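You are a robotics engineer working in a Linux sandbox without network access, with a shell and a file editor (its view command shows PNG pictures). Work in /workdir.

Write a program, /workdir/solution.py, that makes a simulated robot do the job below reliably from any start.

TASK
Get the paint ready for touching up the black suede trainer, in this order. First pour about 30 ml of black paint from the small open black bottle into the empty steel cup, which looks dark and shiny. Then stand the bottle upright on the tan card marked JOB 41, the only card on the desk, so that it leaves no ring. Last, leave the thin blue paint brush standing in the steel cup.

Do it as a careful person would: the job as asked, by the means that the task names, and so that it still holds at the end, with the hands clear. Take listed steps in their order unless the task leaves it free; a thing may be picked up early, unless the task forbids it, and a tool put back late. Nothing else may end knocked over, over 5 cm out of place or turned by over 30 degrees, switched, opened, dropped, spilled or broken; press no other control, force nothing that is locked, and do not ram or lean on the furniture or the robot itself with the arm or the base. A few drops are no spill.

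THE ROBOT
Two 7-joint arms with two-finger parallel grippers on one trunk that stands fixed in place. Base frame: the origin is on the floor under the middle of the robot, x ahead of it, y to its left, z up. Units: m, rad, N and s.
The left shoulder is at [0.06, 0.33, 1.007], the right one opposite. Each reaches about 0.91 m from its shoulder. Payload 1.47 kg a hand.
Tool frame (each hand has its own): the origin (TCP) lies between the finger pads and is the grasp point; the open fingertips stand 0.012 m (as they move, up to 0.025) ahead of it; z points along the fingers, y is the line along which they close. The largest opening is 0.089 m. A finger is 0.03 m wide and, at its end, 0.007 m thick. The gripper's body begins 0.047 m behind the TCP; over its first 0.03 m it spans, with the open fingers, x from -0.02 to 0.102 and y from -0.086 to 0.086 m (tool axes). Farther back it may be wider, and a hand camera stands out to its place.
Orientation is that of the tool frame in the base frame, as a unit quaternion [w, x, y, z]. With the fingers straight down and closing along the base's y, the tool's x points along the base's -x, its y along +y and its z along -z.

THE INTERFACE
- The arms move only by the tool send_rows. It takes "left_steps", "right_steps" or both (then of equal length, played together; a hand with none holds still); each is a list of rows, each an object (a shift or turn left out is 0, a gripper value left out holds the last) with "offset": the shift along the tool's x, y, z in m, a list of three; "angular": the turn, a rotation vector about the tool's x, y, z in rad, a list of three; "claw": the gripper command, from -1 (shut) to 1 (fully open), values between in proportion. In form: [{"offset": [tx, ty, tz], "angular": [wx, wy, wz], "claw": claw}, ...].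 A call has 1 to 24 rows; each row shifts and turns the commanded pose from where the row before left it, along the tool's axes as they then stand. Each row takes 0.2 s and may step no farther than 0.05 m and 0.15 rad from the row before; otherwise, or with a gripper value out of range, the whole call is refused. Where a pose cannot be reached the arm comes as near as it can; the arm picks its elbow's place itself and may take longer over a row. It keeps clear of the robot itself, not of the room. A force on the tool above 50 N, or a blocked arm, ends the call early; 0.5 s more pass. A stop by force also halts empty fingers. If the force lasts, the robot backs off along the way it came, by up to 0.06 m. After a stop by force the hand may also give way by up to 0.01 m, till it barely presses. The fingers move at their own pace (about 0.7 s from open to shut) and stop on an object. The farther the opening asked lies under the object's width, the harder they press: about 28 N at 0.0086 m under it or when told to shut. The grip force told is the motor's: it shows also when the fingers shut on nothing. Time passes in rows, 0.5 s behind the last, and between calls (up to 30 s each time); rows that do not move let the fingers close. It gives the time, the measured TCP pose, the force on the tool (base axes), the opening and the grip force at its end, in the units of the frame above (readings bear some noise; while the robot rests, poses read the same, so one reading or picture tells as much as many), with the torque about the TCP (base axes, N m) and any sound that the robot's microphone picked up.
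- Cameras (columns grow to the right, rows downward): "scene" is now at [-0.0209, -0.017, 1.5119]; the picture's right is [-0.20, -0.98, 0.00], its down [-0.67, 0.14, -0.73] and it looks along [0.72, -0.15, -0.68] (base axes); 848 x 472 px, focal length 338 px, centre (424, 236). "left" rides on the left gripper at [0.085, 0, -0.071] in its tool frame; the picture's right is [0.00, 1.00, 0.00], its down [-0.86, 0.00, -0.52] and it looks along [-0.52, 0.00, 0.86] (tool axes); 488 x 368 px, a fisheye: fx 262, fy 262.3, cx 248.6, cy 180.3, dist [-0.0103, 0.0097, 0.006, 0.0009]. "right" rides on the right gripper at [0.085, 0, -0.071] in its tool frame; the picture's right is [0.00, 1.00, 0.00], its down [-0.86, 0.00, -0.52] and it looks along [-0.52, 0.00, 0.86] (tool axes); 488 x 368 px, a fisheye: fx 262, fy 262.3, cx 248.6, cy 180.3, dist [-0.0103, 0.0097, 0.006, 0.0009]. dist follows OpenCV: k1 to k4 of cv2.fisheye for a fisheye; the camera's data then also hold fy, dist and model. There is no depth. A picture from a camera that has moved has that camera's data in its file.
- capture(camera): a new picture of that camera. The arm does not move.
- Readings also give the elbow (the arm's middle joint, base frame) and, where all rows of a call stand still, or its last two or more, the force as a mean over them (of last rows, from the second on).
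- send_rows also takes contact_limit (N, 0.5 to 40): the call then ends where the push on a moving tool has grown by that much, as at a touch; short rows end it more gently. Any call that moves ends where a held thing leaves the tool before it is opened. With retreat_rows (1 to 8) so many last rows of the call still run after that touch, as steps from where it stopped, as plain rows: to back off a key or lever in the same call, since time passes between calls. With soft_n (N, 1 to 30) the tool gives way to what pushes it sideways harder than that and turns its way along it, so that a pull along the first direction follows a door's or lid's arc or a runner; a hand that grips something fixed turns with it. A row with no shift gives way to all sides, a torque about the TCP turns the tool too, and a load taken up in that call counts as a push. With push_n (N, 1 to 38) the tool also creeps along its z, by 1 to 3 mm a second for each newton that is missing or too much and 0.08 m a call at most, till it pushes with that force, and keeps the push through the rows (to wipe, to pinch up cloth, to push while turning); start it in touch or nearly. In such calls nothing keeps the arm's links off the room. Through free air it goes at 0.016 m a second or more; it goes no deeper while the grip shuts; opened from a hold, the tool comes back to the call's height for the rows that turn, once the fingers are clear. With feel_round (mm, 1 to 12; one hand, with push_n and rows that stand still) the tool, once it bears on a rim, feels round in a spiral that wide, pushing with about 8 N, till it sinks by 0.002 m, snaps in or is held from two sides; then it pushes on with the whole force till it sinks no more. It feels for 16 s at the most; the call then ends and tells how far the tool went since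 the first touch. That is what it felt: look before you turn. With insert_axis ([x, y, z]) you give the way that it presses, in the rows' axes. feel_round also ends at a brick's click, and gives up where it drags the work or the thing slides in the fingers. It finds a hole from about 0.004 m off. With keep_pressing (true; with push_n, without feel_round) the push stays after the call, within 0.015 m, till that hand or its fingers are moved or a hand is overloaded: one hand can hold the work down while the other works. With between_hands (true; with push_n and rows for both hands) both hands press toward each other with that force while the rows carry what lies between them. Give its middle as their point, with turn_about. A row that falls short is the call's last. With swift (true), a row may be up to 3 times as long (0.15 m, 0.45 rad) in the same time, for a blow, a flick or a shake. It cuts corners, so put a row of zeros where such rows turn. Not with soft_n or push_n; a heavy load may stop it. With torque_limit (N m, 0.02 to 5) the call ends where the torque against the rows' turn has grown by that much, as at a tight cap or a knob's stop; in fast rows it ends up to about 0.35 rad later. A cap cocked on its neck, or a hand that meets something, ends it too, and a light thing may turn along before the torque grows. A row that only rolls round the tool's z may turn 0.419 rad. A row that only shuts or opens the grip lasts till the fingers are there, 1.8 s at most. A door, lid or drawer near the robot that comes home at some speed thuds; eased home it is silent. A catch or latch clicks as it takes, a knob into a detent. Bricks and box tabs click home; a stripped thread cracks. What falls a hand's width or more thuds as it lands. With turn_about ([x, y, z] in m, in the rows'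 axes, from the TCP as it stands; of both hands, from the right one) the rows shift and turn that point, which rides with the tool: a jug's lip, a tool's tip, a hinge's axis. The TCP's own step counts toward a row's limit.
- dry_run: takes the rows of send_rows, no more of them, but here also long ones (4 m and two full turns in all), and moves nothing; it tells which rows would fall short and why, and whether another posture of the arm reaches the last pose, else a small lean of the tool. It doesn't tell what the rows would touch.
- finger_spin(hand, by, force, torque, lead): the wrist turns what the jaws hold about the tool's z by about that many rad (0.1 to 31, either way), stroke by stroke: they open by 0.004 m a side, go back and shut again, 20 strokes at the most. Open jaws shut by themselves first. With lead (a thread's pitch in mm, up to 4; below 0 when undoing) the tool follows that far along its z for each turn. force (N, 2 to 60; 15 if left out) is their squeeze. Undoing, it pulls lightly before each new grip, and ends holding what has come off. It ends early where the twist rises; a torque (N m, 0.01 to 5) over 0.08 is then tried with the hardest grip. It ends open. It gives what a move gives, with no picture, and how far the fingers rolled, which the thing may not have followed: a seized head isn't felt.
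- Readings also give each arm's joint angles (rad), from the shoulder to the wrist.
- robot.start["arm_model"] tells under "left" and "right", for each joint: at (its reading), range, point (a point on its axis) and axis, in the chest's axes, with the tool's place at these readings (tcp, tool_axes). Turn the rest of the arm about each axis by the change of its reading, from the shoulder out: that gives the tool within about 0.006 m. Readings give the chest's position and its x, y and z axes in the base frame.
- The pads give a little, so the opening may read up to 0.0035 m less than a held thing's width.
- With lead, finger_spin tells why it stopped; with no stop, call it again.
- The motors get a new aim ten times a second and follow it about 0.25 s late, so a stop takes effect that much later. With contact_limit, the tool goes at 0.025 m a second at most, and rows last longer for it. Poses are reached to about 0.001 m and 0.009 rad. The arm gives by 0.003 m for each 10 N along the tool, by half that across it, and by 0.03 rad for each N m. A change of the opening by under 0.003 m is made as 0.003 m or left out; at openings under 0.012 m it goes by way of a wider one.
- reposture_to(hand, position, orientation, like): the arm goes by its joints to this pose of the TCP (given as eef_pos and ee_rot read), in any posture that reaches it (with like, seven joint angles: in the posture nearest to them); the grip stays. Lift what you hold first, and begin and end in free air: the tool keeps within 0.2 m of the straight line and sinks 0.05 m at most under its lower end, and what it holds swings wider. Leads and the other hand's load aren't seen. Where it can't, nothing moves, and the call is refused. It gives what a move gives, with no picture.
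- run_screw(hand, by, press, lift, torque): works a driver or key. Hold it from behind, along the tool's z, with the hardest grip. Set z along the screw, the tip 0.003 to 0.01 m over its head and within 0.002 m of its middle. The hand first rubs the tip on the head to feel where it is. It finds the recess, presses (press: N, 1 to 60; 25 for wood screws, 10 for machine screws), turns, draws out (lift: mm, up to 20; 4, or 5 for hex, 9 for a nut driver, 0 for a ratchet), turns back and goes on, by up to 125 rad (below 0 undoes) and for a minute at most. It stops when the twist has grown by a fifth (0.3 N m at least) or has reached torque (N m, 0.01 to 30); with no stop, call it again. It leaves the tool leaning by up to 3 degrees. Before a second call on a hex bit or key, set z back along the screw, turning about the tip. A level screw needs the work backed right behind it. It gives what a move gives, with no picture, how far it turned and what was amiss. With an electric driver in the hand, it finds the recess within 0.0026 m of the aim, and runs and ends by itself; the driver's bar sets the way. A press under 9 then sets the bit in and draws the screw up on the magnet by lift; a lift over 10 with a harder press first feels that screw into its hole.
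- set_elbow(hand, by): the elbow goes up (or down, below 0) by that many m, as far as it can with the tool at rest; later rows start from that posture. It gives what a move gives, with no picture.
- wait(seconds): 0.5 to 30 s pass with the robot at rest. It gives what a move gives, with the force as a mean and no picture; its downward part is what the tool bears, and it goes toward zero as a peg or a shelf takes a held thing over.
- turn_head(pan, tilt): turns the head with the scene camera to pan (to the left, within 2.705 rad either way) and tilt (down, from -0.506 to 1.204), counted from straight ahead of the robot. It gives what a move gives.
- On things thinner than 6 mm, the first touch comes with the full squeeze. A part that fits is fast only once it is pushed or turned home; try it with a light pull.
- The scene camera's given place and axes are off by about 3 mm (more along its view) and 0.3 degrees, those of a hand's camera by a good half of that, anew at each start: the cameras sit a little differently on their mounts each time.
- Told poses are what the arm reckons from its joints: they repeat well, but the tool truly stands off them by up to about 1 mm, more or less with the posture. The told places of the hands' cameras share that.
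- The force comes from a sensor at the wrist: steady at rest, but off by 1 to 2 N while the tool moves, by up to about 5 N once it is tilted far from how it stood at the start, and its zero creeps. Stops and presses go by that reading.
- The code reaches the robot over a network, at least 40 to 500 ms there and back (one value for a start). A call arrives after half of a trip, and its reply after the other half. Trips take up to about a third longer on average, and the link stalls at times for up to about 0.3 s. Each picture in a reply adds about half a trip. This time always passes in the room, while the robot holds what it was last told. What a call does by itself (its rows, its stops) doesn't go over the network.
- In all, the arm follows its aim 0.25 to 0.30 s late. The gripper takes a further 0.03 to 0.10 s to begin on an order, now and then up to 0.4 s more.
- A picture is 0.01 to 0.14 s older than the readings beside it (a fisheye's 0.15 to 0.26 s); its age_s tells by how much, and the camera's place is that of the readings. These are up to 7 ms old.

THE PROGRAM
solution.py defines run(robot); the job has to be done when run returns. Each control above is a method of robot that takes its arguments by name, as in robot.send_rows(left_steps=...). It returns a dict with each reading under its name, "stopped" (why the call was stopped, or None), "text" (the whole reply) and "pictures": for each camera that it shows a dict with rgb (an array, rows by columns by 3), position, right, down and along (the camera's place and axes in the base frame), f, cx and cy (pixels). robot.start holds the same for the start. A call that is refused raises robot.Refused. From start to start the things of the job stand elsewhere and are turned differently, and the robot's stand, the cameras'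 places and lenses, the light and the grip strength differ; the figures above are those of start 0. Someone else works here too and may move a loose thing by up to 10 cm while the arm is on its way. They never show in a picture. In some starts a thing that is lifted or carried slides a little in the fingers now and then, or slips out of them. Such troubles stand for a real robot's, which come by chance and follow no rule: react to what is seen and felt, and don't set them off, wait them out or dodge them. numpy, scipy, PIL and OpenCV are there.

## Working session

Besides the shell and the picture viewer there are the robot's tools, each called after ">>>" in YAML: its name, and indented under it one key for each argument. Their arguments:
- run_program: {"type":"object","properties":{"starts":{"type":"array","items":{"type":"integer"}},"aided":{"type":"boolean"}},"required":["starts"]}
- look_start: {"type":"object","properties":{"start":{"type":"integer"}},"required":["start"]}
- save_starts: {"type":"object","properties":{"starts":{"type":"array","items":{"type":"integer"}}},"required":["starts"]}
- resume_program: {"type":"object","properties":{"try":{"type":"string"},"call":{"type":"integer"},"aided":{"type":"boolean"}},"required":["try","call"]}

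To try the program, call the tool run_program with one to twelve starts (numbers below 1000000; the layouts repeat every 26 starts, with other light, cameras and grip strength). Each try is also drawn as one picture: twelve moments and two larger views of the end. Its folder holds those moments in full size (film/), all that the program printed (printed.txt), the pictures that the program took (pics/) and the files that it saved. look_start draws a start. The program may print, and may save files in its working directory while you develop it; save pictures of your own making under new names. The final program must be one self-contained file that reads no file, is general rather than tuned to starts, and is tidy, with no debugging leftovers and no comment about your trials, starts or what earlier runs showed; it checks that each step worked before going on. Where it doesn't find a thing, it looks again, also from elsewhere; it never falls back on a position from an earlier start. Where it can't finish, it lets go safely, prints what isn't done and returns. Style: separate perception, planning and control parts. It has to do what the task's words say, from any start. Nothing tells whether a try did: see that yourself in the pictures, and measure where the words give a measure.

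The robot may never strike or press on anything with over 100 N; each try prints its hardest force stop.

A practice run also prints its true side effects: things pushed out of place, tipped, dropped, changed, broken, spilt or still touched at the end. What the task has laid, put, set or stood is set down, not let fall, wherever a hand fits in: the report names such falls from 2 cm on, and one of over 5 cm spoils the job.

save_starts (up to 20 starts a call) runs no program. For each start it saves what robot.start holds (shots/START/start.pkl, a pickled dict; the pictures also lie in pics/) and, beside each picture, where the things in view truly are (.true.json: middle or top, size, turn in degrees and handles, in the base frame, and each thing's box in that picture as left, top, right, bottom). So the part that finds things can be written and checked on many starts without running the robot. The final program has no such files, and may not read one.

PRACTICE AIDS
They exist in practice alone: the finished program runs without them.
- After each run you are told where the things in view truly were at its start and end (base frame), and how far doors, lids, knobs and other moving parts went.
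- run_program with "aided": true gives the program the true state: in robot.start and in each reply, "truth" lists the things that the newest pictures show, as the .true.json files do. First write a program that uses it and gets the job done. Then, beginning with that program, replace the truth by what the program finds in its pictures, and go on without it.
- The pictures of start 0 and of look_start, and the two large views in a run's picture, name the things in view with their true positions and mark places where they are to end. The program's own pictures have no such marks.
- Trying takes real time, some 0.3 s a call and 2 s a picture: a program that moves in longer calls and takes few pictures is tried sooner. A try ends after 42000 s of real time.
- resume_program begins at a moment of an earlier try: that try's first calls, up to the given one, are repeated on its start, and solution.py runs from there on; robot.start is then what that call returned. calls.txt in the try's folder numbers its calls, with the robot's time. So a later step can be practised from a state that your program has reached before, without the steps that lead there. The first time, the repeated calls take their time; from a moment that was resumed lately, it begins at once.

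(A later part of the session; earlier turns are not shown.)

```bash
cd /workdir; cat src/a_head.py src/b_perception.py
```

```text
"""Pour 30 ml of paint into the steel cup, stand the bottle on the card, put the brush in the cup.

Three parts follow the shared sizes and geometry: perception (pictures to places and levels),
planning (places to checked paths) and control (paths to robot calls, and the job's steps).
"""
from contextlib import suppress
from copy import copy
from dataclasses import dataclass, replace
from functools import partial
from itertools import product
from typing import Callable

import cv2
import numpy as np
from scipy import ndimage
from scipy.spatial.transform import Rotation

# ======================================================================================
# Sizes of the things and of the hand (m, ml), and shared geometry
# ======================================================================================

BOTTLE_RADIUS, BOTTLE_HEIGHT, BOTTLE_SHOULDER = 0.024, 0.074, 0.051
MOUTH_RADIUS, LIP_RADIUS = 0.015, 0.0175
CUP_RADIUS, CUP_HEIGHT, CUP_FLOOR, RIM_RADIUS = 0.027, 0.092, 0.003, 0.0263
BOTTLE_INSIDE = ((0.003, BOTTLE_SHOULDER, 0.062, BOTTLE_HEIGHT), (0.0215, 0.0215, MOUTH_RADIUS, MOUTH_RADIUS))
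CUP_INSIDE = ((CUP_FLOOR, CUP_HEIGHT), (0.0227, 0.0257))
CARD_SIZE, CARD_THICKNESS = np.array([0.110, 0.075]), 0.002
BRUSH_LENGTH, HANDLE_LENGTH, BRUSH_RADIUS = 0.185, 0.144, 0.0035
MENISCUS, POURING_HEAD = 0.002, 0.004
WANTED_ML = 30.0

FULL_OPENING = 0.0888
CAMERA_AT = np.array([0.085, 0.0, -0.071])
PINCH_AT = np.array([0.0, 0.0, 0.0215])
SIDES = {"left": 1, "right": -1}
UP = np.array([0.0, 0.0, 1.0])


class Trouble(Exception):
    """A step did not work; the text says what is wrong."""


def unit(v):
    v = np.asarray(v, float)
    return v / np.maximum(np.linalg.norm(v, axis=-1, keepdims=True), 1e-12)


def level(heading):
    """Level unit vector(s) with this heading."""
    return np.stack([np.cos(heading), np.sin(heading), np.zeros_like(heading)], -1)


def heading_of(v):
    return float(np.arctan2(v[1], v[0]))


def at_height(point, z):
    return np.array([point[0], point[1], z])


def gap(a, b):
    """Level distance between two points."""
    return float(np.hypot(a[0] - b[0], a[1] - b[1]))


def turn(vector):
    return Rotation.from_rotvec(vector).as_matrix()


def circle(count):
    return level(np.arange(count) * 2 * np.pi / count)


@dataclass
class Pose:
    """Place and axes (columns) of a tool in the base frame."""
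    p: np.ndarray
    R: np.ndarray

    def world(self, local):
        return self.p + np.asarray(local) @ self.R.T

    def local(self, world):
        return (np.asarray(world) - self.p) @ self.R

    def shifted(self, by):
        return Pose(self.p + by, self.R)

    def raised_to(self, z):
        return Pose(at_height(self.p, max(z, self.p[2])), self.R)

    def turn_to(self, other):
        """Rotation vector, in this pose's axes, that leads to the other's axes."""
        return Rotation.from_matrix(self.R.T @ other.R).as_rotvec()

    def toward(self, other, share):
        return Pose(self.p + share * (other.p - self.p), self.R @ turn(share * self.turn_to(other)))

    @staticmethod
    def holding(local, world, R):
        """The pose with axes R that brings a point riding on the tool to a place."""
        return Pose(np.asarray(world) - R @ local, R)


def aimed(heading, pitch):
    """Tool axes: fingers along heading and pitched down, closing level, the camera on top."""
    ahead = level(heading)
    z = ahead * np.cos(pitch) - UP * np.sin(pitch)
    x = ahead * np.sin(pitch) + UP * np.cos(pitch)
    return np.column_stack([x, np.cross(z, x), z])


def slices(inside):
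    """Heights and radii of thin slices through a vessel, and the slices' thickness."""
    heights, thickness = np.linspace(inside[0][0], inside[0][-1], 400, retstep=True)
    return heights, np.interp(heights, *inside), thickness


def cup_holds(height):
    """The ml in the cup when it is filled to this height over the desk."""
    heights, radii, thickness = slices(CUP_INSIDE)
    return float(np.sum(np.pi * radii ** 2, where=heights < height) * thickness * 1e6)


def bottle_keeps(tilt):
    """The most ml that stay in the bottle at this tilt; the thick paint stands a little over the lip."""
    heights, radii, thickness = slices(BOTTLE_INSIDE)
    surface = MOUTH_RADIUS - ((BOTTLE_HEIGHT - heights) * np.cos(tilt) + POURING_HEAD) / np.sin(tilt)
    dry = np.clip(surface / radii, -1, 1)
    return float(np.sum(radii ** 2 * (np.arccos(dry) - dry * np.sqrt(1 - dry ** 2))) * thickness * 1e6)


def fingertip_reach(opening):
    """How far the fingertips stand ahead of the TCP."""
    return float(np.interp(opening, [0.02, 0.048, 0.07, FULL_OPENING], [0.025, 0.023, 0.018, 0.012]))


def knuckle_span(opening):
    return 0.057 + 0.33 * opening


# ======================================================================================
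# Perception
# ======================================================================================

def box_points(xs, ys, zs):
    return np.array(list(product(*(np.linspace(*span, 4) for span in (xs, ys, zs)))))


def finger_parts(opening):
    """Point sets, in tool axes, whose outlines hide the scene from the hand's own camera."""
    half, tip = opening / 2, fingertip_reach(opening)
    parts = []
    for side in (-1, 1):
        parts.append(box_points((-0.016, 0.016), (side * (half - 0.002), side * (half + 0.012)), (-0.03, tip + 0.002)))
        parts.append(np.vstack([
            box_points((-0.016, 0.016), (side * (half - 0.002), side * (half + 0.02)), (-0.04, -0.02)),
            box_points((-0.01, 0.01), (side * 0.02, side * knuckle_span(opening)), (-0.07, -0.048))]))
    return parts


def bottle_outline(foot):
    """Points around a bottle whose foot has this pose."""
    rings = ((0.0, BOTTLE_RADIUS), (BOTTLE_SHOULDER + 0.008, BOTTLE_RADIUS), (BOTTLE_HEIGHT, LIP_RADIUS))
    return foot.world(np.vstack([(radius + 0.0015) * circle(20) + height * UP for height, radius in rings]))


class View:
    """One picture of a hand's fisheye camera, with the tool's pose at that moment."""

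    def __init__(self, picture, tool):
        self.rgb = np.asarray(picture["rgb"], np.float32)
        self.tool = tool
        self.eye = np.array(picture["position"], float)
        self.axes = np.array([picture[name] for name in ("right", "down", "along")], float)
        self.focal = np.array([picture["f"], picture["fy"]])
        self.centre = np.array([picture["cx"], picture["cy"]])
        self.dist = np.array(picture["dist"], float)
        self.shade = np.log(cv2.GaussianBlur(self.rgb.mean(2), (0, 0), 0.7) + 8)
        _, green, blue = np.moveaxis(cv2.GaussianBlur(self.rgb, (0, 0), 1.2), 2, 0) + 8
        blueness = np.log(blue / green)
        self.tones = np.dstack([self.shade, blueness - np.median(blueness[self.shade <= np.median(self.shade)])])
        down, aside = (np.indices(self.shade.shape) - self.centre[::-1, None, None]) / self.focal[::-1, None, None]
        in_lens, over_housing = np.hypot(down, aside) < 1.07, down < 0.64 - 0.17 * aside ** 2
        self.clear = np.pad((in_lens & over_housing)[2:-2, 2:-2], 2).astype(np.float32)

    def without(self, parts):
        """The same view with the outlines of these point sets (tool axes) taken as hidden."""
        view = copy(self)
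        view.clear = self.clear.copy()
        for part in parts:
            cv2.fillConvexPoly(view.clear, cv2.convexHull(self.project(self.tool.world(part)).astype(np.int32)), 0)
        return view

    def pixel_size(self, point):
        return float(np.linalg.norm(self.eye - point) / self.focal[0])

    def _bend(self, angle):
        return 1 + np.polyval(self.dist[::-1], angle * angle) * angle * angle

    def project(self, points):
        v = (points - self.eye) @ self.axes.T
        off = np.hypot(v[..., 0], v[..., 1]) + 1e-9
        angle = np.arctan2(off, v[..., 2])
        return v[..., :2] * (angle * self._bend(angle) / off)[..., None] * self.focal + self.centre

    def rays(self, pixels):
        x = (pixels - self.centre) / self.focal
        bent = np.linalg.norm(x, axis=-1, keepdims=True) + 1e-9
        angle = bent
        for _ in range(6):
            angle = bent / self._bend(angle)
        return np.concatenate([x * np.sin(angle) / bent, np.cos(angle)], -1) @ self.axes

    def on_plane(self, pixels, z):
        """Where the rays through these pixels meet the level plane at z."""
        rays = self.rays(pixels)
        return self.eye + rays * (self.eye[2] - z) / np.maximum(-rays[..., 2:], 0.05)

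    def sample(self, image, points):
        """The image's values at a 2-d array of points, and where nothing of the hand hides them."""
        pixels = self.project(points).astype(np.float32)
        return (cv2.remap(image, pixels, None, cv2.INTER_LINEAR),
                cv2.remap(self.clear, pixels, None, cv2.INTER_LINEAR) > 0.99)


def plane_grid(low, high, z, step):
    xs, ys = np.meshgrid(np.arange(low[0], high[0], step), np.arange(low[1], high[1], step), indexing="ij")
    return np.dstack([xs, ys, np.full_like(xs, z)])


# ---- The desk and what stands on it, by stereo between overlapping views ----

def halved(view):
    return cv2.resize(np.dstack([view.shade, view.clear]), None, fx=0.5, fy=0.5, interpolation=cv2.INTER_AREA)


def stereo_points(view, partners):
    """The point seen at each pixel of the halved picture, and where that is trustworthy."""
    def local_mean(image):
        return cv2.GaussianBlur(image, (0, 0), 1.6)

    def spread(image, mean):
        return np.sqrt(np.maximum(local_mean(image * image) - mean * mean, 0) + 0.008 ** 2)

    def slopes(stride):
        us, vs = ((np.arange(n // stride) * stride + (stride - 1) / 2) * 2 + 0.5 for n in (width, height))
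        rays = view.rays(np.dstack(np.meshgrid(us, vs)))
        return rays / np.maximum(-rays[..., 2:], 0.2), rays[..., 2] < -0.35

    own = halved(view)
    height, width = own.shape[:2]
    a = own[..., 0].copy()
    mean_a = local_mean(a)
    spread_a = spread(a, mean_a)
    others = [halved(partner) for partner in partners]
    step = 0.055
    nearness = np.arange(1 / (view.eye[2] + 0.05), 1 / 0.17, step)
    coarse = slopes(4)[0]
    fit = np.zeros((len(nearness), height, width), np.float32)
    for layer, near in enumerate(nearness):
        scores = []
        for partner, image in zip(partners, others):
            pixels = ((partner.project(view.eye + coarse / near) - 0.5) / 2).astype(np.float32)
            warped = cv2.remap(image, cv2.resize(pixels, (width, height)), None, cv2.INTER_LINEAR)
            b = warped[..., 0].copy()
            mean_b = local_mean(b)
            alike = (local_mean(a * b) - mean_a * mean_b) / (spread_a * spread(b, mean_b))
            alike -= np.clip(np.abs(mean_a - mean_b) - 0.25, 0, 1)
            scores.append(np.where(warped[..., 1] > 0.99, np.maximum(alike, 0), np.float32(0.2)))
        score = (np.sum(scores, 0) - 0.7 * np.min(scores, 0)) / (len(scores) - 0.7)
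        fit[layer] = 0.5 * (score + cv2.GaussianBlur(score, (0, 0), 2.5))
    best = np.clip(fit.argmax(0), 1, len(nearness) - 2)
    before, peak, after = (np.take_along_axis(fit, best[None] + k, 0)[0] for k in (-1, 0, 1))
    near = nearness[best] + step * np.clip(0.5 * (after - before) / np.maximum(2 * peak - before - after, 1e-4), -1, 1)
    fine, downward = slopes(1)
    return view.eye + fine / near[..., None], downward & (own[..., 1] > 0.99) & (peak > 0.4)


def point_cloud(views):
    """Surface points on which at least three views agree and through which few others look."""
    maps = []
    for view in views:
        nearest = sorted(views, key=lambda other: np.linalg.norm(other.eye - view.eye))
        maps.append(stereo_points(view, nearest[1:5]))
    cloud = []
    for view, (points, good) in zip(views, maps):
        points = points[good & (points[..., 2] > 0.4)]
        agree, deny = np.zeros(len(points)), np.zeros(len(points))
        for other, (seen, known) in zip(views, maps):
            if other is not view:
                pixels = np.rint((other.project(points) - 0.5) / 2).astype(int)
                col, row = np.clip(pixels, 0, np.array(known.shape[::-1]) - 1).T
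                rise = np.where(known[row, col], seen[row, col, 2] - points[:, 2], np.inf)
                agree += np.abs(rise) < 0.008
                deny += rise < -0.025
        cloud.append(points[(agree >= 2) & (agree >= deny)])
    return np.vstack(cloud)


class DeskMap:
    """The desk's height, where its top is, and how high things stand on or beside it."""
    LOW, HIGH, CELL, LAYERS = np.array([0.05, -0.8]), np.array([1.25, 0.8]), 0.005, 80

    def __init__(self, views):
        cloud = point_cloud(views)
        cloud = cloud[((cloud[:, :2] > self.LOW) & (cloud[:, :2] < self.HIGH - self.CELL)).all(1)]
        if len(cloud) < 5000:
            raise Trouble("the desk was not seen")
        counts, edges = np.histogram(cloud[:, 2], np.arange(0.4, 1.1, 0.004))
        self.z = edges[counts.argmax()] + 0.002
        for _ in range(3):
            self.z = float(np.median(cloud[np.abs(cloud[:, 2] - self.z) < 0.006, 2]))
        self.grid = plane_grid(self.LOW + self.CELL / 2, self.HIGH, self.z, self.CELL)
        cloud = cloud[cloud[:, 2] > self.z - 0.012]
        layers = np.clip(np.rint((cloud[:, 2] - self.z) / self.CELL), 0, self.LAYERS - 1).astype(int)
        hits = np.zeros(self.grid.shape[:2] + (self.LAYERS,), np.float32)
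        np.add.at(hits, (*self.cells(cloud), layers), 1)
        solid = (hits > 0) & (ndimage.uniform_filter(hits, 3, mode="constant") * 27 >= 8)
        self.seen = solid.any(2)
        top = np.where(self.seen, (self.LAYERS - 1 - solid[..., ::-1].argmax(2)) * self.CELL, 0)
        self.height = ndimage.grey_closing(top, 3)
        self.top = self._outline()
        self.around = ndimage.uniform_filter((self.seen & (self.height < 0.03)).astype(float), 25) > 0.08

    def cells(self, points):
        index = ((points[..., :2] - self.LOW) / self.CELL).astype(int)
        return tuple(np.moveaxis(np.clip(index, 0, np.array(self.grid.shape[:2]) - 1), -1, 0))

    def _outline(self):
        """The top is the convex stretch around the connected cells at the desk's height, blank patches included."""
        flat = ndimage.binary_fill_holes(self.seen) & (self.height < 0.012)
        labels, _ = ndimage.label(ndimage.binary_opening(flat, iterations=2))
        sizes = np.bincount(labels.ravel())
        sizes[0] = 0
        hull = cv2.convexHull(np.argwhere(labels == sizes.argmax())[:, ::-1].astype(np.int32))
        return cv2.fillConvexPoly(np.zeros(self.seen.shape, np.uint8), hull, 1) > 0


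# ---- The cup's rim and the bottle's mouth ----

@dataclass(frozen=True)
class Ring:
    """A round opening, with the score from which it counts as found.

    likeness(at, width) tells from -1 to 1 how much spots look like its edge;
    at(d) gives the shade and the blueness d farther out, and width is that of the picture's blur."""
    radius: float
    height: float
    likeness: Callable
< truncated lines 351-356 >
... * np.minimum(inner, outer)) / 0.15)


def navy_lip(at, width):
    """A dark, bluish lip around a hole that is black, or bright where the paint mirrors a lamp."""
    edge = at(width)[0] - at(-width)[0]
    lip, hole = at(0.002 + width / 2), at(-0.003 - width / 2)
    likeness = 0.45 * np.tanh(np.maximum(edge, -0.25 * edge) / 0.5) + 0.55 * np.tanh((lip[1] - hole[1]) / 0.08)
    return likeness * np.clip((np.log(130.0) - lip[0]) / 0.5, 0, 1)


def dark_hole(at, width):
    """A black hole in something dark, the more so if that is bluish."""
    inner, outer = at(-width), at(width)
    return (np.tanh((outer[0] - inner[0]) / (0.25 if width > 0.002 else 0.8))
            * np.clip((np.log(110.0) - inner[0]) / 0.6, 0, 1) * np.minimum(0.75 + 0.5 * np.tanh(outer[1] / 0.1), 1))


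CUP_RIM = Ring(RIM_RADIUS, CUP_HEIGHT, bright_line, 0.42)
BOTTLE_MOUTH = Ring(MOUTH_RADIUS, BOTTLE_HEIGHT, navy_lip, 0.56)
MOUTH_EDGE = Ring(MOUTH_RADIUS, BOTTLE_HEIGHT, dark_hole, 0.2)


def ring_scores(view, ring, grid, step):
    """For each cell of a flat grid, how well the ring fits around it, and whether that shows."""
    def moved(image, by):
        shift = np.float32([[1, 0, by[1] / step], [0, 1, by[0] / step]])
        return cv2.warpAffine(image, shift, image.shape[::-1], flags=cv2.INTER_LINEAR | cv2.WARP_INVERSE_MAP)

    tones, clear = view.sample(view.tones, grid)
    tones, clear = cv2.split(tones), ndimage.minimum_filter(clear, 5).astype(np.float32)
    width = float(np.clip(2 * view.pixel_size(grid.mean((0, 1))), 0.0015, 0.0035))
    total, count = 0, 0
    directions = circle(20)
    for out in directions:
        shown = moved(clear, out * ring.radius)
        total = total + shown * ring.likeness(lambda d: [moved(tone, out * (ring.radius + d)) for tone in tones], width)
        count = count + shown
    return total / np.maximum(count, 0.8 * len(directions)), count > 0.7 * len(directions)


def search_ring(views, ring, desk, near=None, within=0.13):
    """The likeliest centres of the ring over the desk, best first, each with its score."""
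    step = 0.002 if near is None else 0.001
    low, high = (desk.LOW, desk.HIGH) if near is None else (near[:2] - within - 0.04, near[:2] + within + 0.04)
    grid = plane_grid(low, high, desk.z + ring.height, step)
    total, count = 0, 0
    for view in views:
        score, shown = ring_scores(view, ring, grid, step)
        shown &= np.linalg.norm(grid[..., :2] - view.eye[:2], axis=2) < 1.2 * (view.eye[2] - grid[..., 2])
        total = total + shown * (ndimage.maximum_filter(score, 3) if len(views) > 1 else score)
        count = count + shown
    score = total / (count + (0.1 if len(views) == 1 else 1.0))
    score *= desk.around[desk.cells(grid)] if near is None else np.linalg.norm(grid[..., :2] - near[:2], axis=2) < within
    score = cv2.GaussianBlur(score, (0, 0), 0.5)
    peaks = np.argwhere((score == ndimage.maximum_filter(score, int(0.03 / step))) & (score > 0.2))
    return sorted(((grid[i, j], float(score[i, j])) for i, j in peaks), key=lambda peak: -peak[1])[:4]


def best_circle(votes, shifts, changes):
    """The circle with the most votes, as shift, change of radius and mean vote; all in table steps.

    votes holds a row for each spoke of a circle, along it from the inside out, the circle in the middle."""
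    spokes = circle(len(votes))[:, :2]
    trials = np.array(list(product(shifts, shifts, changes)))
    along = np.rint(trials[:, :2] @ spokes.T + trials[:, 2:] + votes.shape[1] // 2).astype(int)
    scores = votes[np.arange(len(votes)), np.clip(along, 0, votes.shape[1] - 1)].mean(1)
    weights = np.maximum(scores - 0.96 * scores.max(), 0) + 1e-12
    best = weights @ trials / weights.sum()
    return best[:2], best[2], float(scores.max())


def fit_ring(view, ring, centre, axes=np.eye(3), slack=0.0015):
    """The ring's exact centre and radius in its plane, and its score there."""
    step, spokes = 0.0002, circle(60) @ axes.T
    radii = ring.radius + step * np.arange(-50, 51)
    width = 1.7 * view.pixel_size(centre)

    def at(d):
        return np.moveaxis(view.sample(view.tones, centre + spokes[:, None] * (radii + d)[:, None])[0], 2, 0)

    shown = view.sample(view.shade, centre + spokes[:, None] * radii[:, None])[1]
    reach = int(slack / step)
    shift, change, score = best_circle(ring.likeness(at, width) * shown, range(-12, 13), range(-reach, reach + 1))
    return centre + step * axes[:, :2] @ shift, ring.radius + step * change, score / max(shown[:, 50].mean(), 0.8)


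def find_ring(view, ring, desk, near, within=0.13):
    """The foot of the thing with this ring, from one near view; None where it does not show."""
    fits = [fit_ring(view, ring, centre) for centre, _ in search_ring([view], ring, desk, near, within)]
    centre, _, score = max(fits, key=lambda fit: fit[2], default=(None, None, 0))
    return at_height(centre, desk.z) if score > ring.sure else None


def refit_bottle(view, held, lever=0.065, least=0.65):
    """The pose of the bottle's foot between the fingers, from where its mouth shows; or None.

    A mouth that has moved across the bottle's axis has swung about a point that lever below it."""
    pinch, spokes = np.array([0.0, 1.0, 0.0]), circle(32)
    stages = [(0.0013, np.arange(-26, 27, 2), (-2, 0, 2), np.arange(-27, 7, 3)),
              (0.0008, np.linspace(-3, 3, 9), np.linspace(-2, 2, 9), np.linspace(-4, 4, 9)),
              (0.0006, np.linspace(-0.6, 0.6, 7), np.linspace(-0.6, 0.6, 7), np.linspace(-2, 2, 9))]
    for width, *millimetres in stages:
        shifts = np.array(list(product(*millimetres))) / 1000
        axis = held.R[:, 2]
        mouths = held.world(BOTTLE_HEIGHT * UP) + shifts @ np.array([np.cross(pinch, axis), pinch, axis])
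        axes = turn(shifts[:, :1] / lever * pinch) @ held.R

        def edge(d):
            return view.tool.world(mouths[:, None] + (MOUTH_RADIUS + d) * spokes @ axes.swapaxes(1, 2))

        def at(d):
            return np.moveaxis(view.sample(view.tones, edge(d))[0], 2, 0)

        shown = view.sample(view.shade, edge(0.0))[1]
        likeness = dark_hole(at, width) + np.tanh((at(width)[1] - at(-width)[1]) / 0.12)
        scores = (likeness * shown).sum(1) / np.maximum(shown.sum(1), 0.5 * len(spokes))
        held = Pose.holding(BOTTLE_HEIGHT * UP, mouths[scores.argmax()], axes[scores.argmax()])
    return held if scores.max() > least else None


def mouth_shift(one, other):
    """How far the bottle's mouth lies apart between two poses of its foot."""
    return float(np.linalg.norm(one.world(BOTTLE_HEIGHT * UP) - other.world(BOTTLE_HEIGHT * UP)))


def paint_in_cup(view, cup):
    """The ml in the cup, read where the bright edge of the paint or the bare floor ends at the far wall; or None."""
    heights = np.arange(-0.006, 0.045, 0.00025)
    far = level(heading_of(cup - view.eye) + np.linspace(-0.6, 0.6, 41))
    wall = cup + heights[:, None, None] * UP + np.interp(heights, *CUP_INSIDE)[:, None, None] * far
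    light, shown = view.sample(view.rgb.mean(2), wall)
    shown &= np.linalg.norm(view.on_plane(view.project(wall), cup[2] + CUP_HEIGHT)[..., :2] - cup[:2], axis=2) < RIM_RADIUS - 0.002
    rows = shown.mean(1) > 0.4
    if rows.sum() < 100:
        return None
    heights, light = heights[rows], ndimage.gaussian_filter1d((light * shown).sum(1)[rows] / shown.sum(1)[rows], 2)
    band = int(np.argmax(light > 0.8 * light.max()))
    dark = light[band:band + 60].min()
    if dark > 0.7 * light.max():
        return None
    edge = band + np.argmax(light[band:] < (light.max() + dark) / 2)
    return cup_holds(heights[edge] - MENISCUS)


# ---- The card ----

@dataclass
class Card:
    centre: np.ndarray
    heading: float

    def margin(self, points):
        """How far points lie inside the card's nearest edge."""
        sides = level(np.array([self.heading, self.heading + np.pi / 2]))
        return np.min(CARD_SIZE / 2 - np.abs((points - self.centre) @ sides.T), -1)

    def leeway(self):
        """How far along the card the bottle may stand from its middle."""
        return (CARD_SIZE[0] / 2 - BOTTLE_RADIUS - 0.012) * level(self.heading)


def tan_evidence(view, grid):
    """1 at cells that look tan, -1 at those that do not, 0 at hidden ones."""
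    colour, clear = view.sample(cv2.GaussianBlur(view.rgb, (0, 0), 0.8), grid)
    red, green, blue = np.moveaxis(colour, 2, 0)
    tan = (red > 60) & (red > 1.2 * blue) & (green > 1.05 * blue) & (red > 0.98 * green) & (red < 1.4 * green)
    return clear * np.where(tan, 1, -1).astype(np.float32)


def find_card(views, desk, near=None, within=0.13):
    """The card-sized tan rectangle with no tan around it; None if there is none."""
    step, border = 0.002, 0.012
    low, high = (desk.LOW, desk.HIGH) if near is None else (near[:2] - within - 0.08, near[:2] + within + 0.08)
    grid = plane_grid(low, high, desk.z + CARD_THICKNESS, step)
    seen = np.array([tan_evidence(view, grid) for view in views])
    evidence = seen.sum(0) / np.maximum(np.abs(seen).sum(0), 1)
    offsets = plane_grid([-0.09] * 2, [0.091] * 2, 0.0, step)
    allowed = desk.around[desk.cells(grid)] if near is None else np.linalg.norm(grid[..., :2] - near[:2], axis=2) < within
    best = (-np.inf,)
    for heading in np.radians(np.arange(0, 180, 3.0)):
        margin = Card(np.zeros(3), heading).margin(offsets)
        inside, outside = margin >= 0, (margin < 0) & (margin > -border)
        pattern = (inside / inside.sum() - outside / outside.sum()).astype(np.float32)
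        score = cv2.filter2D(evidence, -1, pattern, borderType=cv2.BORDER_CONSTANT) * allowed
        if score.max() > best[0]:
            best = score.max(), Card(grid[np.unravel_index(score.argmax(), score.shape)], heading)
    margin = best[1].margin(grid)
    inside, outside = evidence[margin > 0.003], evidence[(margin < -0.005) & (margin > -0.02)]
    shown = np.mean(inside != 0) > 0.2 and np.mean(outside != 0) > 0.2
    return best[1] if shown and np.mean(inside[inside != 0]) > 0.45 and np.mean(outside[outside != 0]) < -0.5 else None


def card_has_moved(view, card):
    """Whether what little shows of the desk around the hand speaks against the card lying there."""
    grid = plane_grid(card.centre - 0.09, card.centre + 0.09, card.centre[2], 0.002)
    evidence, margin = tan_evidence(view, grid), card.margin(grid)
    inside, outside = evidence[margin > 0.004], evidence[margin < -0.008]
    return inside.sum() < -20 or np.sum(outside > 0) > 60


# ---- The brush ----

@dataclass
class Brush:
    """The brush's line: the end of its handle and the way from there to its bristles."""
    butt: np.ndarray
    way: np.ndarray

    def at(self, distance):
        return self.butt + distance * self.way

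    def seen_from(self, tool):
        return Brush(tool.local(self.butt), self.way @ tool.R)


def blue_mask(view):
    red, green, blue = np.moveaxis(cv2.GaussianBlur(view.rgb, (0, 0), 0.6), 2, 0)
    return (blue > 1.45 * red + 6) & (blue > 1.25 * green + 6) & (blue > 45) & (view.clear > 0)


def blue_strokes(view):
    """The pixels of each connected blue patch."""
    mask = blue_mask(view)
    count, labels = cv2.connectedComponents(cv2.dilate(mask.astype(np.uint8), np.ones((3, 3), np.uint8)))
    patches = (np.argwhere((labels == k) & mask)[:, ::-1].astype(float) for k in range(1, count))
    return [patch for patch in patches if len(patch) > 25]


def brushes_in(view, z):
    """Thin blue handles at height z; the bright ferrule tells which end has the bristles."""
    found = []
    for pixels in blue_strokes(view):
        points = view.on_plane(pixels, z)
        middle = points.mean(0)
        _, spread, axes = np.linalg.svd(points - middle, full_matrices=False)
        way = unit(at_height(axes[0], 0.0))
        start, end = np.percentile((points - middle) @ way, [0.3, 99.7])
        if not 0.1 < end - start < HANDLE_LENGTH + 0.025 or spread[1] / np.sqrt(len(points)) > 0.004:
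            continue
        beyond = np.arange(0.006, 0.03, 0.002)[None, :, None] * np.array([-1, 1])[:, None, None]
        shade, shown = view.sample(view.shade, middle + (np.array([start, end])[:, None, None] + beyond) * way)
        ends = np.ma.median(np.ma.array(shade, mask=~shown), 1)
        if shown[:, 0].all() and abs(ends[1] - ends[0]) > 0.2:
            way, end = (way, end) if ends[1] > ends[0] else (-way, -start)
            found.append(Brush(middle + (end - HANDLE_LENGTH) * way, way))
    return found


def find_brush(views, z):
    """The sighting in the middle of the largest group of near ones; None if there is none."""
    found = [brush for view in views for brush in brushes_in(view, z)]
    return max(found, key=lambda one: sum(max(0, 0.02 - gap(one.butt, other.butt)) for other in found), default=None)


def refit_brush(view, brush):
    """The lying brush, corrected sideways and in heading from what shows of its handle; or None."""
    points = view.on_plane(np.argwhere(blue_mask(view))[:, ::-1].astype(float), brush.butt[2]) - brush.butt
    across = np.cross(UP, brush.way)
    along, aside = points @ brush.way, points @ across
    near = (along > -0.01) & (along < HANDLE_LENGTH + 0.01) & (np.abs(aside) < 0.014)
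    if near.sum() < 150 or np.ptp(along[near]) < 0.04:
        return None
    slope, shift = np.polyfit(along[near], aside[near], 1)
    return Brush(brush.butt + shift * across, unit(brush.way + slope * across))


def pinched_brush(view):
    """The brush between the fingertips in the tool's axes, from where its handle's ends show; or None."""
    angles = np.radians(np.arange(-20, 70, 0.1))
    rays = np.column_stack([-np.sin(angles), np.zeros_like(angles), np.cos(angles)])
    strip = CAMERA_AT + 0.1 * rays + np.linspace(-0.004, 0.004, 17)[:, None, None] * np.array([0.0, 1.0, 0.0])
    colours = view.sample(cv2.GaussianBlur(view.rgb, (0, 0), 0.8), view.tool.world(strip))[0]
    lanes = ndimage.uniform_filter1d(colours, 9, axis=0)[4:-4] + 6
    handle = max(lanes[..., 2] / lanes[..., :2].max(2), key=np.sum) > 1.35
    fingertips = np.searchsorted(angles, np.radians(34))
    if not handle[fingertips] or handle[:fingertips].all() or handle[-1]:
        return None
    ends = rays[[np.flatnonzero(~handle[:fingertips])[-1], np.flatnonzero(handle)[-1]]]
    for swing in np.radians(np.arange(-25, 25, 0.25)):
        way, normal = np.array([[-np.cos(swing), 0.0, np.sin(swing)], [np.sin(swing), 0.0, np.cos(swing)]])
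        butt, ferrule = CAMERA_AT + ends * ((PINCH_AT - CAMERA_AT) @ normal / (ends @ normal))[:, None]
        if abs((ferrule - butt) @ way - HANDLE_LENGTH - 0.001) < 0.001:
            return Brush(butt, way)
    return None


def brush_stands_in(view, cup):
    """Whether a blue handle rises out of the cup's mouth."""
    for pixels in blue_strokes(view):
        aside = np.linalg.norm(view.on_plane(pixels, cup[2] + CUP_HEIGHT)[:, :2] - cup[:2], axis=1)
        if np.sum(aside < RIM_RADIUS - 0.003) >= 8:
            return True
    return False
```

```bash
cd /workdir; cat src/c_planning.py
```

```text
# ======================================================================================
# Planning
# ======================================================================================

LOOK_HEIGHT, OVER_CUP, CARRY_HEIGHT, TRANSIT_HEIGHT = 0.13, 0.16, 0.20, 0.28
BOTTLE_OPENING, BRUSH_OPENING = 0.070, 0.022
POUR_TILTS = np.radians(np.arange(20, 111, 5.0))
SLANT_COSTS = {np.pi: 0.0, np.radians(45): 2.5, np.radians(28): 4.0}
EASY_SWING = np.radians(55)
SWING_COSTS = {EASY_SWING: 0.0, np.radians(30): 0.5, np.radians(80): 0.4}


class Chain:
    """An arm's joints; the elbow works between stretched and folded up to the shoulder's base.

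    The methods take batches of postures or poses."""
    FLIPPING = np.isin(np.arange(7), (1, 5))
    FOLDED = 3.03

    def __init__(self, model, chest):
        self.at = np.array(model["at"])
        self.low, self.high = np.array(model["range"]).T
        self.points = np.array(model["point"]) + chest
        self.axes = unit(model["axis"])
        self.tool = Pose(np.array(model["tcp"]) + chest, Rotation.from_matrix(np.transpose(model["tool_axes"])).as_matrix())
        self.shoulder = self.points[0]
        bends = np.linspace(self.low[3], 1.2, 50)[:, None] * np.eye(7)[3]
        stretched = bends[np.linalg.norm(self.forward(bends)[2][:, 4] - self.shoulder, axis=1).argmax(), 3]
        self.low[3], self.high[3] = stretched, self.FOLDED

    def forward(self, q):
        """The tool's place and axes, and a point and the axis of each joint."""
        R, shift = np.tile(np.eye(3), (len(q), 1, 1)), np.zeros((len(q), 3))
        points, axes = np.zeros((2, len(q), 7, 3))
        for j, (point, axis) in enumerate(zip(self.points, self.axes)):
            points[:, j], axes[:, j] = R @ point + shift, R @ axis
            R = R @ turn((q[:, j, None] - self.at[j]) * axis)
            shift = points[:, j] - R @ point
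        return R @ self.tool.p + shift, R @ self.tool.R, points, axes

    def _off_swing(self, points, swing):
        """The normal of the plane in which the elbow lies when it has swung that far outward from straight up."""
        line = unit(points[:, 4] - self.shoulder)
        outward = np.sign(self.shoulder[1]) * unit(np.cross(UP, line))
        return np.cos(swing) * outward - np.sin(swing) * unit(UP - line * line[:, 2:])

    def approach(self, p, R, q, rounds, swing=None, low=None):
        """Least joint motion toward the poses, as the arm itself goes, or with the elbow at this swing.

        Gives the joints, the miss and the joints' points."""
        for _ in range(rounds):
            at, axes_now, points, axes = self.forward(q)
            error = np.hstack([p - at, 0.3 * Rotation.from_matrix(R @ axes_now.swapaxes(1, 2)).as_rotvec()])
            moves = np.concatenate([np.cross(axes, at[:, None] - points), 0.3 * axes], 2)
            if swing is not None:
                upper, normal = points[:, 3] - self.shoulder, self._off_swing(points, swing)
                error = np.column_stack([error, -np.sum(upper * normal, 1)])
                moves = np.dstack([moves, np.sum(axes * np.cross(upper, normal)[:, None], 2) * (np.arange(7) < 3)])
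            square = moves.swapaxes(1, 2) @ moves + 4e-4 * np.eye(error.shape[1])
            step = (moves @ np.linalg.solve(square, error[..., None]))[..., 0]
            step /= np.maximum(1, np.abs(step).max(1, keepdims=True) / 0.3)
            q = np.clip(q + step, (self.low if low is None else low) + 0.05, self.high - 0.05)
        return q, np.linalg.norm(error[:, :6], axis=1), points

    def easy_posture(self, p, R, swing=EASY_SWING):
        """Joints with the elbow out to the side, and with neither the shoulder nor the wrist flipped."""
        q = np.tile([-1.0, 1.1, 1.2, 1.8, -1.5, 1.1, 1.0], (len(p), 1))
        q[:, 0] += np.arctan2(*(p - self.shoulder).T[1::-1]) * self.axes[0, 2]
        return self.approach(p, R, q, 30, swing, np.where(self.FLIPPING, 0.0, self.low))[0]

    def swung(self, joints, swing):
        """The joints after the elbow has gone to this swing, on the side where it is, with the tool at rest."""
        p, R, points, _ = self.forward(joints[None])
        side = np.sign(np.sum((points[:, 3] - self.shoulder) * self._off_swing(points, 0.0)))
        return self.approach(p, R, joints[None], 20, side * swing)[0][0]

    def elbow(self, joints):
        return self.forward(joints[None])[2][0, 3]

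    def facing(self, point):
        return heading_of(point - self.shoulder)


def hand_spheres(opening):
    """Spheres (x, y, z, radius in tool axes) that fill the hand."""
    half, tip, span = opening / 2, fingertip_reach(opening), knuckle_span(opening)
    spheres = [(0.092, 0, -0.083, 0.025), (0.06, 0, -0.108, 0.018), (-0.04, 0, -0.1, 0.025), (0, 0, -0.19, 0.045)]
    spheres += product((-0.008, 0.013), (-0.033, 0, 0.033), (-0.067, -0.1, -0.14), [0.022])
    for side in (-1, 1):
        spheres += product((-0.01, 0, 0.01), [side * (half + 0.004)], tip - np.array([0.005, 0.018, 0.032]), [0.005])
        spheres += [(0, side * (half + 0.012), -0.024, 0.014), (0, side * (span - 0.012), -0.052, 0.013)]
    return np.array(spheres, float)


def bottle_spheres(bottle):
    """Spheres that fill the bottle; the pose is that of its foot."""
    rings = [(0.004, BOTTLE_RADIUS), (0.026, BOTTLE_RADIUS), (BOTTLE_SHOULDER, BOTTLE_RADIUS), (BOTTLE_HEIGHT - 0.004, LIP_RADIUS)]
    centres = bottle.world(np.vstack([(radius - 0.004) * circle(12) + height * UP for height, radius in rings]))
    return np.column_stack([centres, np.full(len(centres), 0.004)])


def brush_spheres(brush):
    centres = brush.at(np.linspace(0, BRUSH_LENGTH, 16)[:, None])
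    return np.column_stack([centres, np.full(len(centres), BRUSH_RADIUS)])


class Room:
    """Distances to what stands on the desk and to the things tracked as cylinders."""
    LOWEST = 0.03

    def __init__(self, desk):
        self.desk = desk
        self.standing = {}
        self.distances = None

    def _flatten(self, cells):
        if self.desk.height[cells].any():
            self.desk.height[cells], self.distances = 0, None

    def track(self, name, foot, radius, height):
        """Take a loose thing out of the map and follow it as a cylinder."""
        self.standing[name] = (foot, radius, height)
        self._flatten(np.linalg.norm(self.desk.grid[..., :2] - foot[:2], axis=2) < radius + 0.02)

    def bare(self, card, brush):
        """Nothing stands where the card and the brush's handle lie open to view."""
        self._flatten(card.margin(self.desk.grid) > -0.012)
        self._flatten(np.linalg.norm(self.desk.grid[..., :2] - brush.at(BRUSH_GRIP)[:2], axis=2) < 0.025)

    def distance(self, points, ignoring):
        desk = self.desk
        if self.distances is None:
            heights = np.arange(desk.LAYERS) * desk.CELL
            solid = (desk.height[..., None] >= heights) & (desk.height[..., None] >= self.LOWEST)
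            self.distances = (ndimage.distance_transform_edt(~solid) * desk.CELL).astype(np.float32)
        above = points[..., 2] - desk.z
        layers = np.clip(np.rint(above / desk.CELL), 0, desk.LAYERS - 1).astype(int)
        nearest = self.distances[(*desk.cells(points), layers)] + np.maximum(above - desk.LAYERS * desk.CELL, 0)
        for name, (foot, radius, height) in self.standing.items():
            if name not in ignoring:
                aside = np.linalg.norm(points[..., :2] - foot[:2], axis=-1) - radius
                nearest = np.minimum(nearest, np.hypot(np.maximum(aside, 0), np.maximum(above - height, 0)))
        return nearest


@dataclass
class Option:
    """One way to do a step: the tool's waypoints and what speaks against it; once rated, the posture to begin in."""
    poses: list
    cost: float = 0.0
    detail: object = None
    score: float = -np.inf
    joints: np.ndarray = None


def fill_in(paths):
    """Places and axes along paths with equally many waypoints, indexed by step and path."""
    p = np.array([[pose.p for pose in path] for path in paths]).swapaxes(0, 1)
    R = np.array([[pose.R for pose in path] for path in paths]).swapaxes(0, 1)
    places, axes = [p[0]], [R[0]]
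    for k in range(len(p) - 1):
        shift, twist = p[k + 1] - p[k], Rotation.from_matrix(R[k].swapaxes(1, 2) @ R[k + 1]).as_rotvec()
        steps = int(max(np.linalg.norm(shift, axis=1).max() / 0.02, np.linalg.norm(twist, axis=1).max() / 0.1)) + 1
        for share in np.arange(1, steps + 1) / steps:
            places.append(p[k] + share * shift)
            axes.append(R[k] @ turn(share * twist))
    return np.array(places), np.array(axes)


def follow(chain, room, places, axes, q):
    """Follow paths with the arm. Gives for each the worst miss, and the least of three margins:
    to a joint's end, to a flip of the shoulder or the wrist, and between the forearm and the room."""
    margins = []
    for p, R in zip(places, axes):
        q, miss, points = chain.approach(p, R, q, 4)
        forearm = points[:, 3, None] + np.linspace(0, 1, 6)[:, None] * (points[:, 4] - points[:, 3])[:, None]
        margins.append([-miss, np.minimum(q - chain.low, chain.high - q).min(1), q[:, chain.FLIPPING].min(1),
                        room.distance(forearm, ()).min(1) - 0.06])
    hit, free, bent, clear = np.min(margins[1:], 0)
    return -hit, free, bent, clear


def ranked(options, chain, room, spheres, ignoring=(), start=None, joints=None):
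    """The options that the arm can follow without touching anything, the best first.

    The tool comes from the pose start, if given; without joints the arm begins in an easy posture."""
    places, axes = fill_in([[start] + option.poses if start else option.poses for option in options])
    radii = spheres[:, 3]
    hand_clear = np.inf
    for p, R in zip(places[1:], axes[1:]):
        centres = p[:, None] + spheres[:, :3] @ R.swapaxes(1, 2)
        over_desk = (centres[..., 2] - radii)[:, radii > 0.01].min(1) - room.desk.z - 0.008
        hand_clear = np.minimum(hand_clear, np.minimum((room.distance(centres, ignoring) - radii).min(1), over_desk))
    turns = Rotation.from_matrix((axes[:-1].swapaxes(2, 3) @ axes[1:]).reshape(-1, 3, 3)).magnitude()
    costs = 0.2 * turns.reshape(-1, len(options)).sum(0) + [option.cost for option in options]
    rated = []
    for swing, swing_cost in SWING_COSTS.items():
        if joints is None:
            first = chain.easy_posture(places[0], axes[0], swing)
        else:
            first = np.tile(chain.swung(joints, swing), (len(options), 1))
        miss, free, bent, clear = follow(chain, room, places, axes, first)
        clear = np.minimum(clear, hand_clear)
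        scores = 3 * np.minimum(clear / 0.025, 1) + 2 * np.minimum(free / 0.5, 1) + 2 * np.clip(bent / 0.4 - 1, -2, 0)
        rated += [replace(options[k], score=scores[k] - costs[k] - swing_cost, joints=first[k])
                  for k in np.flatnonzero((miss < 0.002) & (free > 0.08) & (clear > -0.003))]
    return sorted(rated, key=lambda option: -option.score)


def fan(chain, point, widest, step=15):
    """Headings about the line from the shoulder to a point, each with the cost of its slant."""
    return [(chain.facing(point) + np.radians(off), 0.4 * (off / 60) ** 2) for off in range(-widest, widest + 1, step)]


def survey_poses(side, sweep):
    """A zigzag of camera places over one half of the space in front; later sweeps lie elsewhere."""
    poses = []
    for step in range(9):
        R = aimed(0.0, np.radians(58 - step - 4 * sweep))
        eye = [0.36 + 0.05 * step, side * (0.24 + 0.11 * (step % 2) + (0, 0.1, -0.06)[sweep]) + 0.04, 1.18 + 0.01 * sweep]
        poses.append(Pose.holding(CAMERA_AT, eye, R))
    return poses


def rest_pose(side):
    return Pose(np.array([0.45, 0.56 * side, 1.06]), aimed(0.0, np.radians(55)))


def rest_options(chain, tool, desk):
    """Up from where the tool is, then out to the side."""
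    back = -level(chain.facing(tool.p))
    return [Option([tool.raised_to(desk.z + height).shifted(by * back), rest_pose(np.sign(chain.shoulder[1]))], 5 * by)
            for height, by in product((0.18, 0.24, 0.3), (0.0, 0.05, 0.12))]


def look_options(chain, point, desk, bottle=None, brush=None):
    """Poses from which the hand's camera looks down on a point, past the bottle or brush that it holds."""
    options = []
    shorts = (0.12, 0.17, 0.22, 0.07) if bottle or brush else (0.05, 0.12, 0.0, 0.19)
    height = desk.z + CARRY_HEIGHT + (0.04 if brush else 0.0)
    for (heading, cost), (rank, short) in product(fan(chain, point, 100, 20), enumerate(shorts)):
        for R in [bottle_at(bottle, point, heading).R] if bottle else [aimed(heading, pitch) for pitch in (0.9, 0.6)]:
            pose = Pose(at_height(point - short * level(heading), height), R)
            options.append(Option([pose] if bottle else [pose.raised_to(desk.z + TRANSIT_HEIGHT), pose], cost + 0.5 * rank))
    return options


# ---- The bottle ----

def in_hand(pitch, height):
    """The pose of the bottle's foot in the tool's axes, for a grip at this pitch and height."""
    R = aimed(0.0, pitch).T
    return Pose(-height * R @ UP, R)


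def bottle_at(held, foot, heading):
    """The tool's pose that stands the held bottle upright there, the fingers along heading."""
    axis = held.R[:, 2]
    ahead = unit(UP - axis * axis[2])
    R = np.column_stack([level(heading), np.cross(UP, level(heading)), UP]) @ np.array([ahead, np.cross(axis, ahead), axis])
    return Pose.holding(held.p, foot, R)


def standing_at(held, foot, heading, steepest=np.pi):
    """As bottle_at, but with the bottle a little on its edge where the fingers would point too flat or steeply."""
    R = bottle_at(held, foot, heading).R
    pitch = -np.arcsin(R[2, 2])
    lean = np.clip(np.clip(pitch, np.radians(26), steepest) - pitch, -0.3, 0.3)
    return Pose.holding(held.p, foot + BOTTLE_RADIUS * abs(np.sin(lean)) * UP, turn(lean * np.cross(UP, level(heading))) @ R)


def tilt_of(tool, held):
    return float(np.arccos(np.clip(tool.R[2] @ held.R[:, 2], -1, 1)))


def righted(tool, held):
    """The tool's pose, turned the shortest way until the held bottle is upright."""
    return Pose(tool.p, turn(tilt_of(tool, held) * unit(np.cross(tool.R @ held.R[:, 2], UP))) @ tool.R)


def bottle_pick_options(chain, foot, pitch_costs, height, shunned=()):
    """Straight down on the bottle from above, rather not at the shunned headings; the last waypoint is the grip."""
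    options = []
    for (heading, cost), (pitch, pitch_cost) in product(fan(chain, foot, 75), pitch_costs.items()):
        grip = Pose(foot + height * UP, aimed(heading, pitch))
        cost += 3.0 * sum(abs(heading - other) < 0.4 for other in shunned)
        options.append(Option([grip.raised_to(foot[2] + TRANSIT_HEIGHT), grip], cost + pitch_cost))
    return options


def bottle_stand_options(chain, held, spot, leeway=np.zeros(3)):
    """Straight down on the spot, or up to the leeway to either side; the detail gives that pose for any grip."""
    options = []
    shares = (0, -0.5, 0.5, -1, 1) if leeway.any() else [0]
    for (heading, cost), share, (steepest, slant_cost) in product(fan(chain, spot, 70, 7), shares, SLANT_COSTS.items()):
        standing = partial(standing_at, foot=spot + share * leeway, heading=heading, steepest=steepest)
        down = standing(held)
        options.append(Option([down.raised_to(spot[2] + CARRY_HEIGHT), down], cost + 0.8 * abs(share) + slant_cost, standing))
    return options


def free_spots(room, chains, avoiding):
    """Bare places well inside the desk's top that these arms reach with ease, the best first."""
    desk = room.desk
    spots = desk.grid[ndimage.distance_transform_edt(desk.top) * desk.CELL > 0.045]
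    rough = ndimage.uniform_filter(desk.height, 13)[desk.cells(spots)]
    clear = room.distance(spots, ignoring=["bottle"])
    for point, radius in avoiding:
        clear = np.minimum(clear, np.linalg.norm(spots - point, axis=1) - radius)
    merit = np.minimum(clear, 0.085) - 5 * np.maximum(rough - 0.004, 0)
    for chain in chains:
        reach = np.linalg.norm(spots[:, :2] - chain.shoulder[:2], axis=1)
        merit -= 0.01 * reach + 0.4 * np.maximum(reach - 0.7, 0) + 0.4 * np.maximum(0.38 - reach, 0)
    merit[clear < BOTTLE_RADIUS + 0.008] = -np.inf
    while np.isfinite(merit).any():
        best = spots[merit.argmax()]
        merit[np.linalg.norm(spots - best, axis=1) < 0.03] = -np.inf
        yield best


def gauge_options(chain, held, cup):
    """The upright bottle low beside the cup, so that the camera sees down the cup's far wall."""
    options = []
    for heading, cost in fan(chain, cup, 90):
        pose = bottle_at(held, cup - 0.07 * level(heading) + 0.058 * UP, heading)
        options.append(Option([pose.raised_to(cup[2] + OVER_CUP), pose], cost, heading))
    return options


def tilt_to_keep(ml):
    return float(np.interp(-ml, [-bottle_keeps(tilt) for tilt in POUR_TILTS], POUR_TILTS))


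class Pour:
    """Tipping the held bottle over the cup, with the lip as low as the hand and the bottle allow."""
    SHORT = 0.002

    def __init__(self, held, cup, heading, toward):
        self.cup, self.heading, self.toward = cup, heading, toward
        self.upright = bottle_at(held, cup, heading).R
        self.lip = held.p + self.upright.T @ (BOTTLE_HEIGHT * UP + LIP_RADIUS * level(toward))
        spheres = np.vstack([hand_spheres(2 * BOTTLE_RADIUS), bottle_spheres(held)])
        around = (spheres[:, :3] - self.lip) @ self._axes(POUR_TILTS[:, None]).swapaxes(1, 2) - self.SHORT * level(toward)
        reach = spheres[:, 3] + np.interp(POUR_TILTS, np.radians([30, 60]), [0.02, 0.01])[:, None]
        aside = np.maximum(np.linalg.norm(around[..., :2], axis=2) - CUP_RADIUS, 0)
        needed = np.where(aside < reach, np.sqrt(np.maximum(reach ** 2 - aside ** 2, 0)) - around[..., 2], 0)
        self.rises = ndimage.maximum_filter1d(needed.max(1), 3)

    def _axes(self, tilt):
        return turn(tilt * np.cross(UP, level(self.toward))) @ self.upright

    def at(self, tilt):
        rise = CUP_HEIGHT + np.interp(tilt, POUR_TILTS, self.rises)
        return Pose.holding(self.lip, self.cup + rise * UP - self.SHORT * level(self.toward), self._axes(tilt))

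    def between(self, first, last):
        return [self.at(tilt) for tilt in np.linspace(first, last, int(abs(last - first) / 0.08) + 2)]


def pour_options(chain, held, cup, tilt):
    """Ways to tip the bottle that far, forward or to a side; the detail is the Pour."""
    options = []
    for (heading, cost), aside in product(fan(chain, cup, 90), np.radians(range(-90, 91, 15))):
        pour = Pour(held, cup, heading, heading + aside)
        fall = pour.rises[POUR_TILTS > np.radians(62)].mean()
        options.append(Option(pour.between(POUR_TILTS[0], tilt), 0.5 * cost + 50 * fall + 0.6 * abs(aside), pour))
    return options


# ---- The brush ----

BRUSH_GRIP, BRUSH_HOVER, BRUSH_LEAN = 0.065, 0.17, np.radians(14)


def brush_grip(brush, lean, roll):
    """The fingertips about the lying brush's handle, the camera at its end."""
    R = aimed(heading_of(-brush.way), np.pi / 2 - lean) @ turn([roll, 0, 0])
    return Pose.holding(PINCH_AT, brush.at(BRUSH_GRIP), R)


def brush_at(held, tip, way, facing):
    """The tool's pose that gives the held brush this tip and way, the fingers as near along facing as can be."""
    def frame(first, second):
        second = unit(second - first * (second @ first))
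        return np.column_stack([first, second, np.cross(first, second)])

    return Pose.holding(held.at(BRUSH_LENGTH), tip, frame(way, facing) @ frame(held.way, UP).T)


def brush_cup_options(chain, held, cup):
    """The held brush, leaning away from the hand, bristles first: high up, over the rim, inside, on the floor."""
    options = []
    for heading, cost in fan(chain, cup, 90):
        ahead = level(heading)
        down = -np.cos(BRUSH_LEAN) * UP - np.sin(BRUSH_LEAN) * ahead
        tips = [(CUP_HEIGHT + 0.025) * UP, (CUP_HEIGHT - 0.01) * UP - 0.002 * ahead, (CUP_FLOOR - 0.004) * UP - 0.009 * ahead]
        poses = [brush_at(held, cup + tip, down, ahead) for tip in tips]
        options.append(Option([poses[0].raised_to(cup[2] + TRANSIT_HEIGHT)] + poses, cost))
    return options


def brush_pick_options(chain, brush, cup):
    """From above the brush down to its grip, up again and on into the cup; the detail is the grip's slant.

    Only square fingertips reach well down around the handle, so a slant is the last resort."""
    options = []
    for lean, roll in product(np.radians([-7, 0, 7]), np.radians([-4, 0, 4])):
        grip = brush_grip(brush, lean, roll)
        above = grip.raised_to(cup[2] + BRUSH_HOVER)
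        poses = [above.raised_to(cup[2] + 0.24).shifted(-0.04 * level(chain.facing(grip.p))), above, grip, above]
        for onward in brush_cup_options(chain, brush.seen_from(grip), cup)[::2]:
            options.append(Option(poses + onward.poses, onward.cost + 35 * abs(lean) + 60 * abs(roll), (lean, roll)))
    return options


def brush_back_options(held, brush):
    """The held brush back to where it lay."""
    down = brush_at(held, brush.at(BRUSH_LENGTH), brush.way, -UP)
    return [Option([down.shifted(height * UP), down.shifted(0.1 * UP), down]) for height in (BRUSH_HOVER, 0.24)]
```

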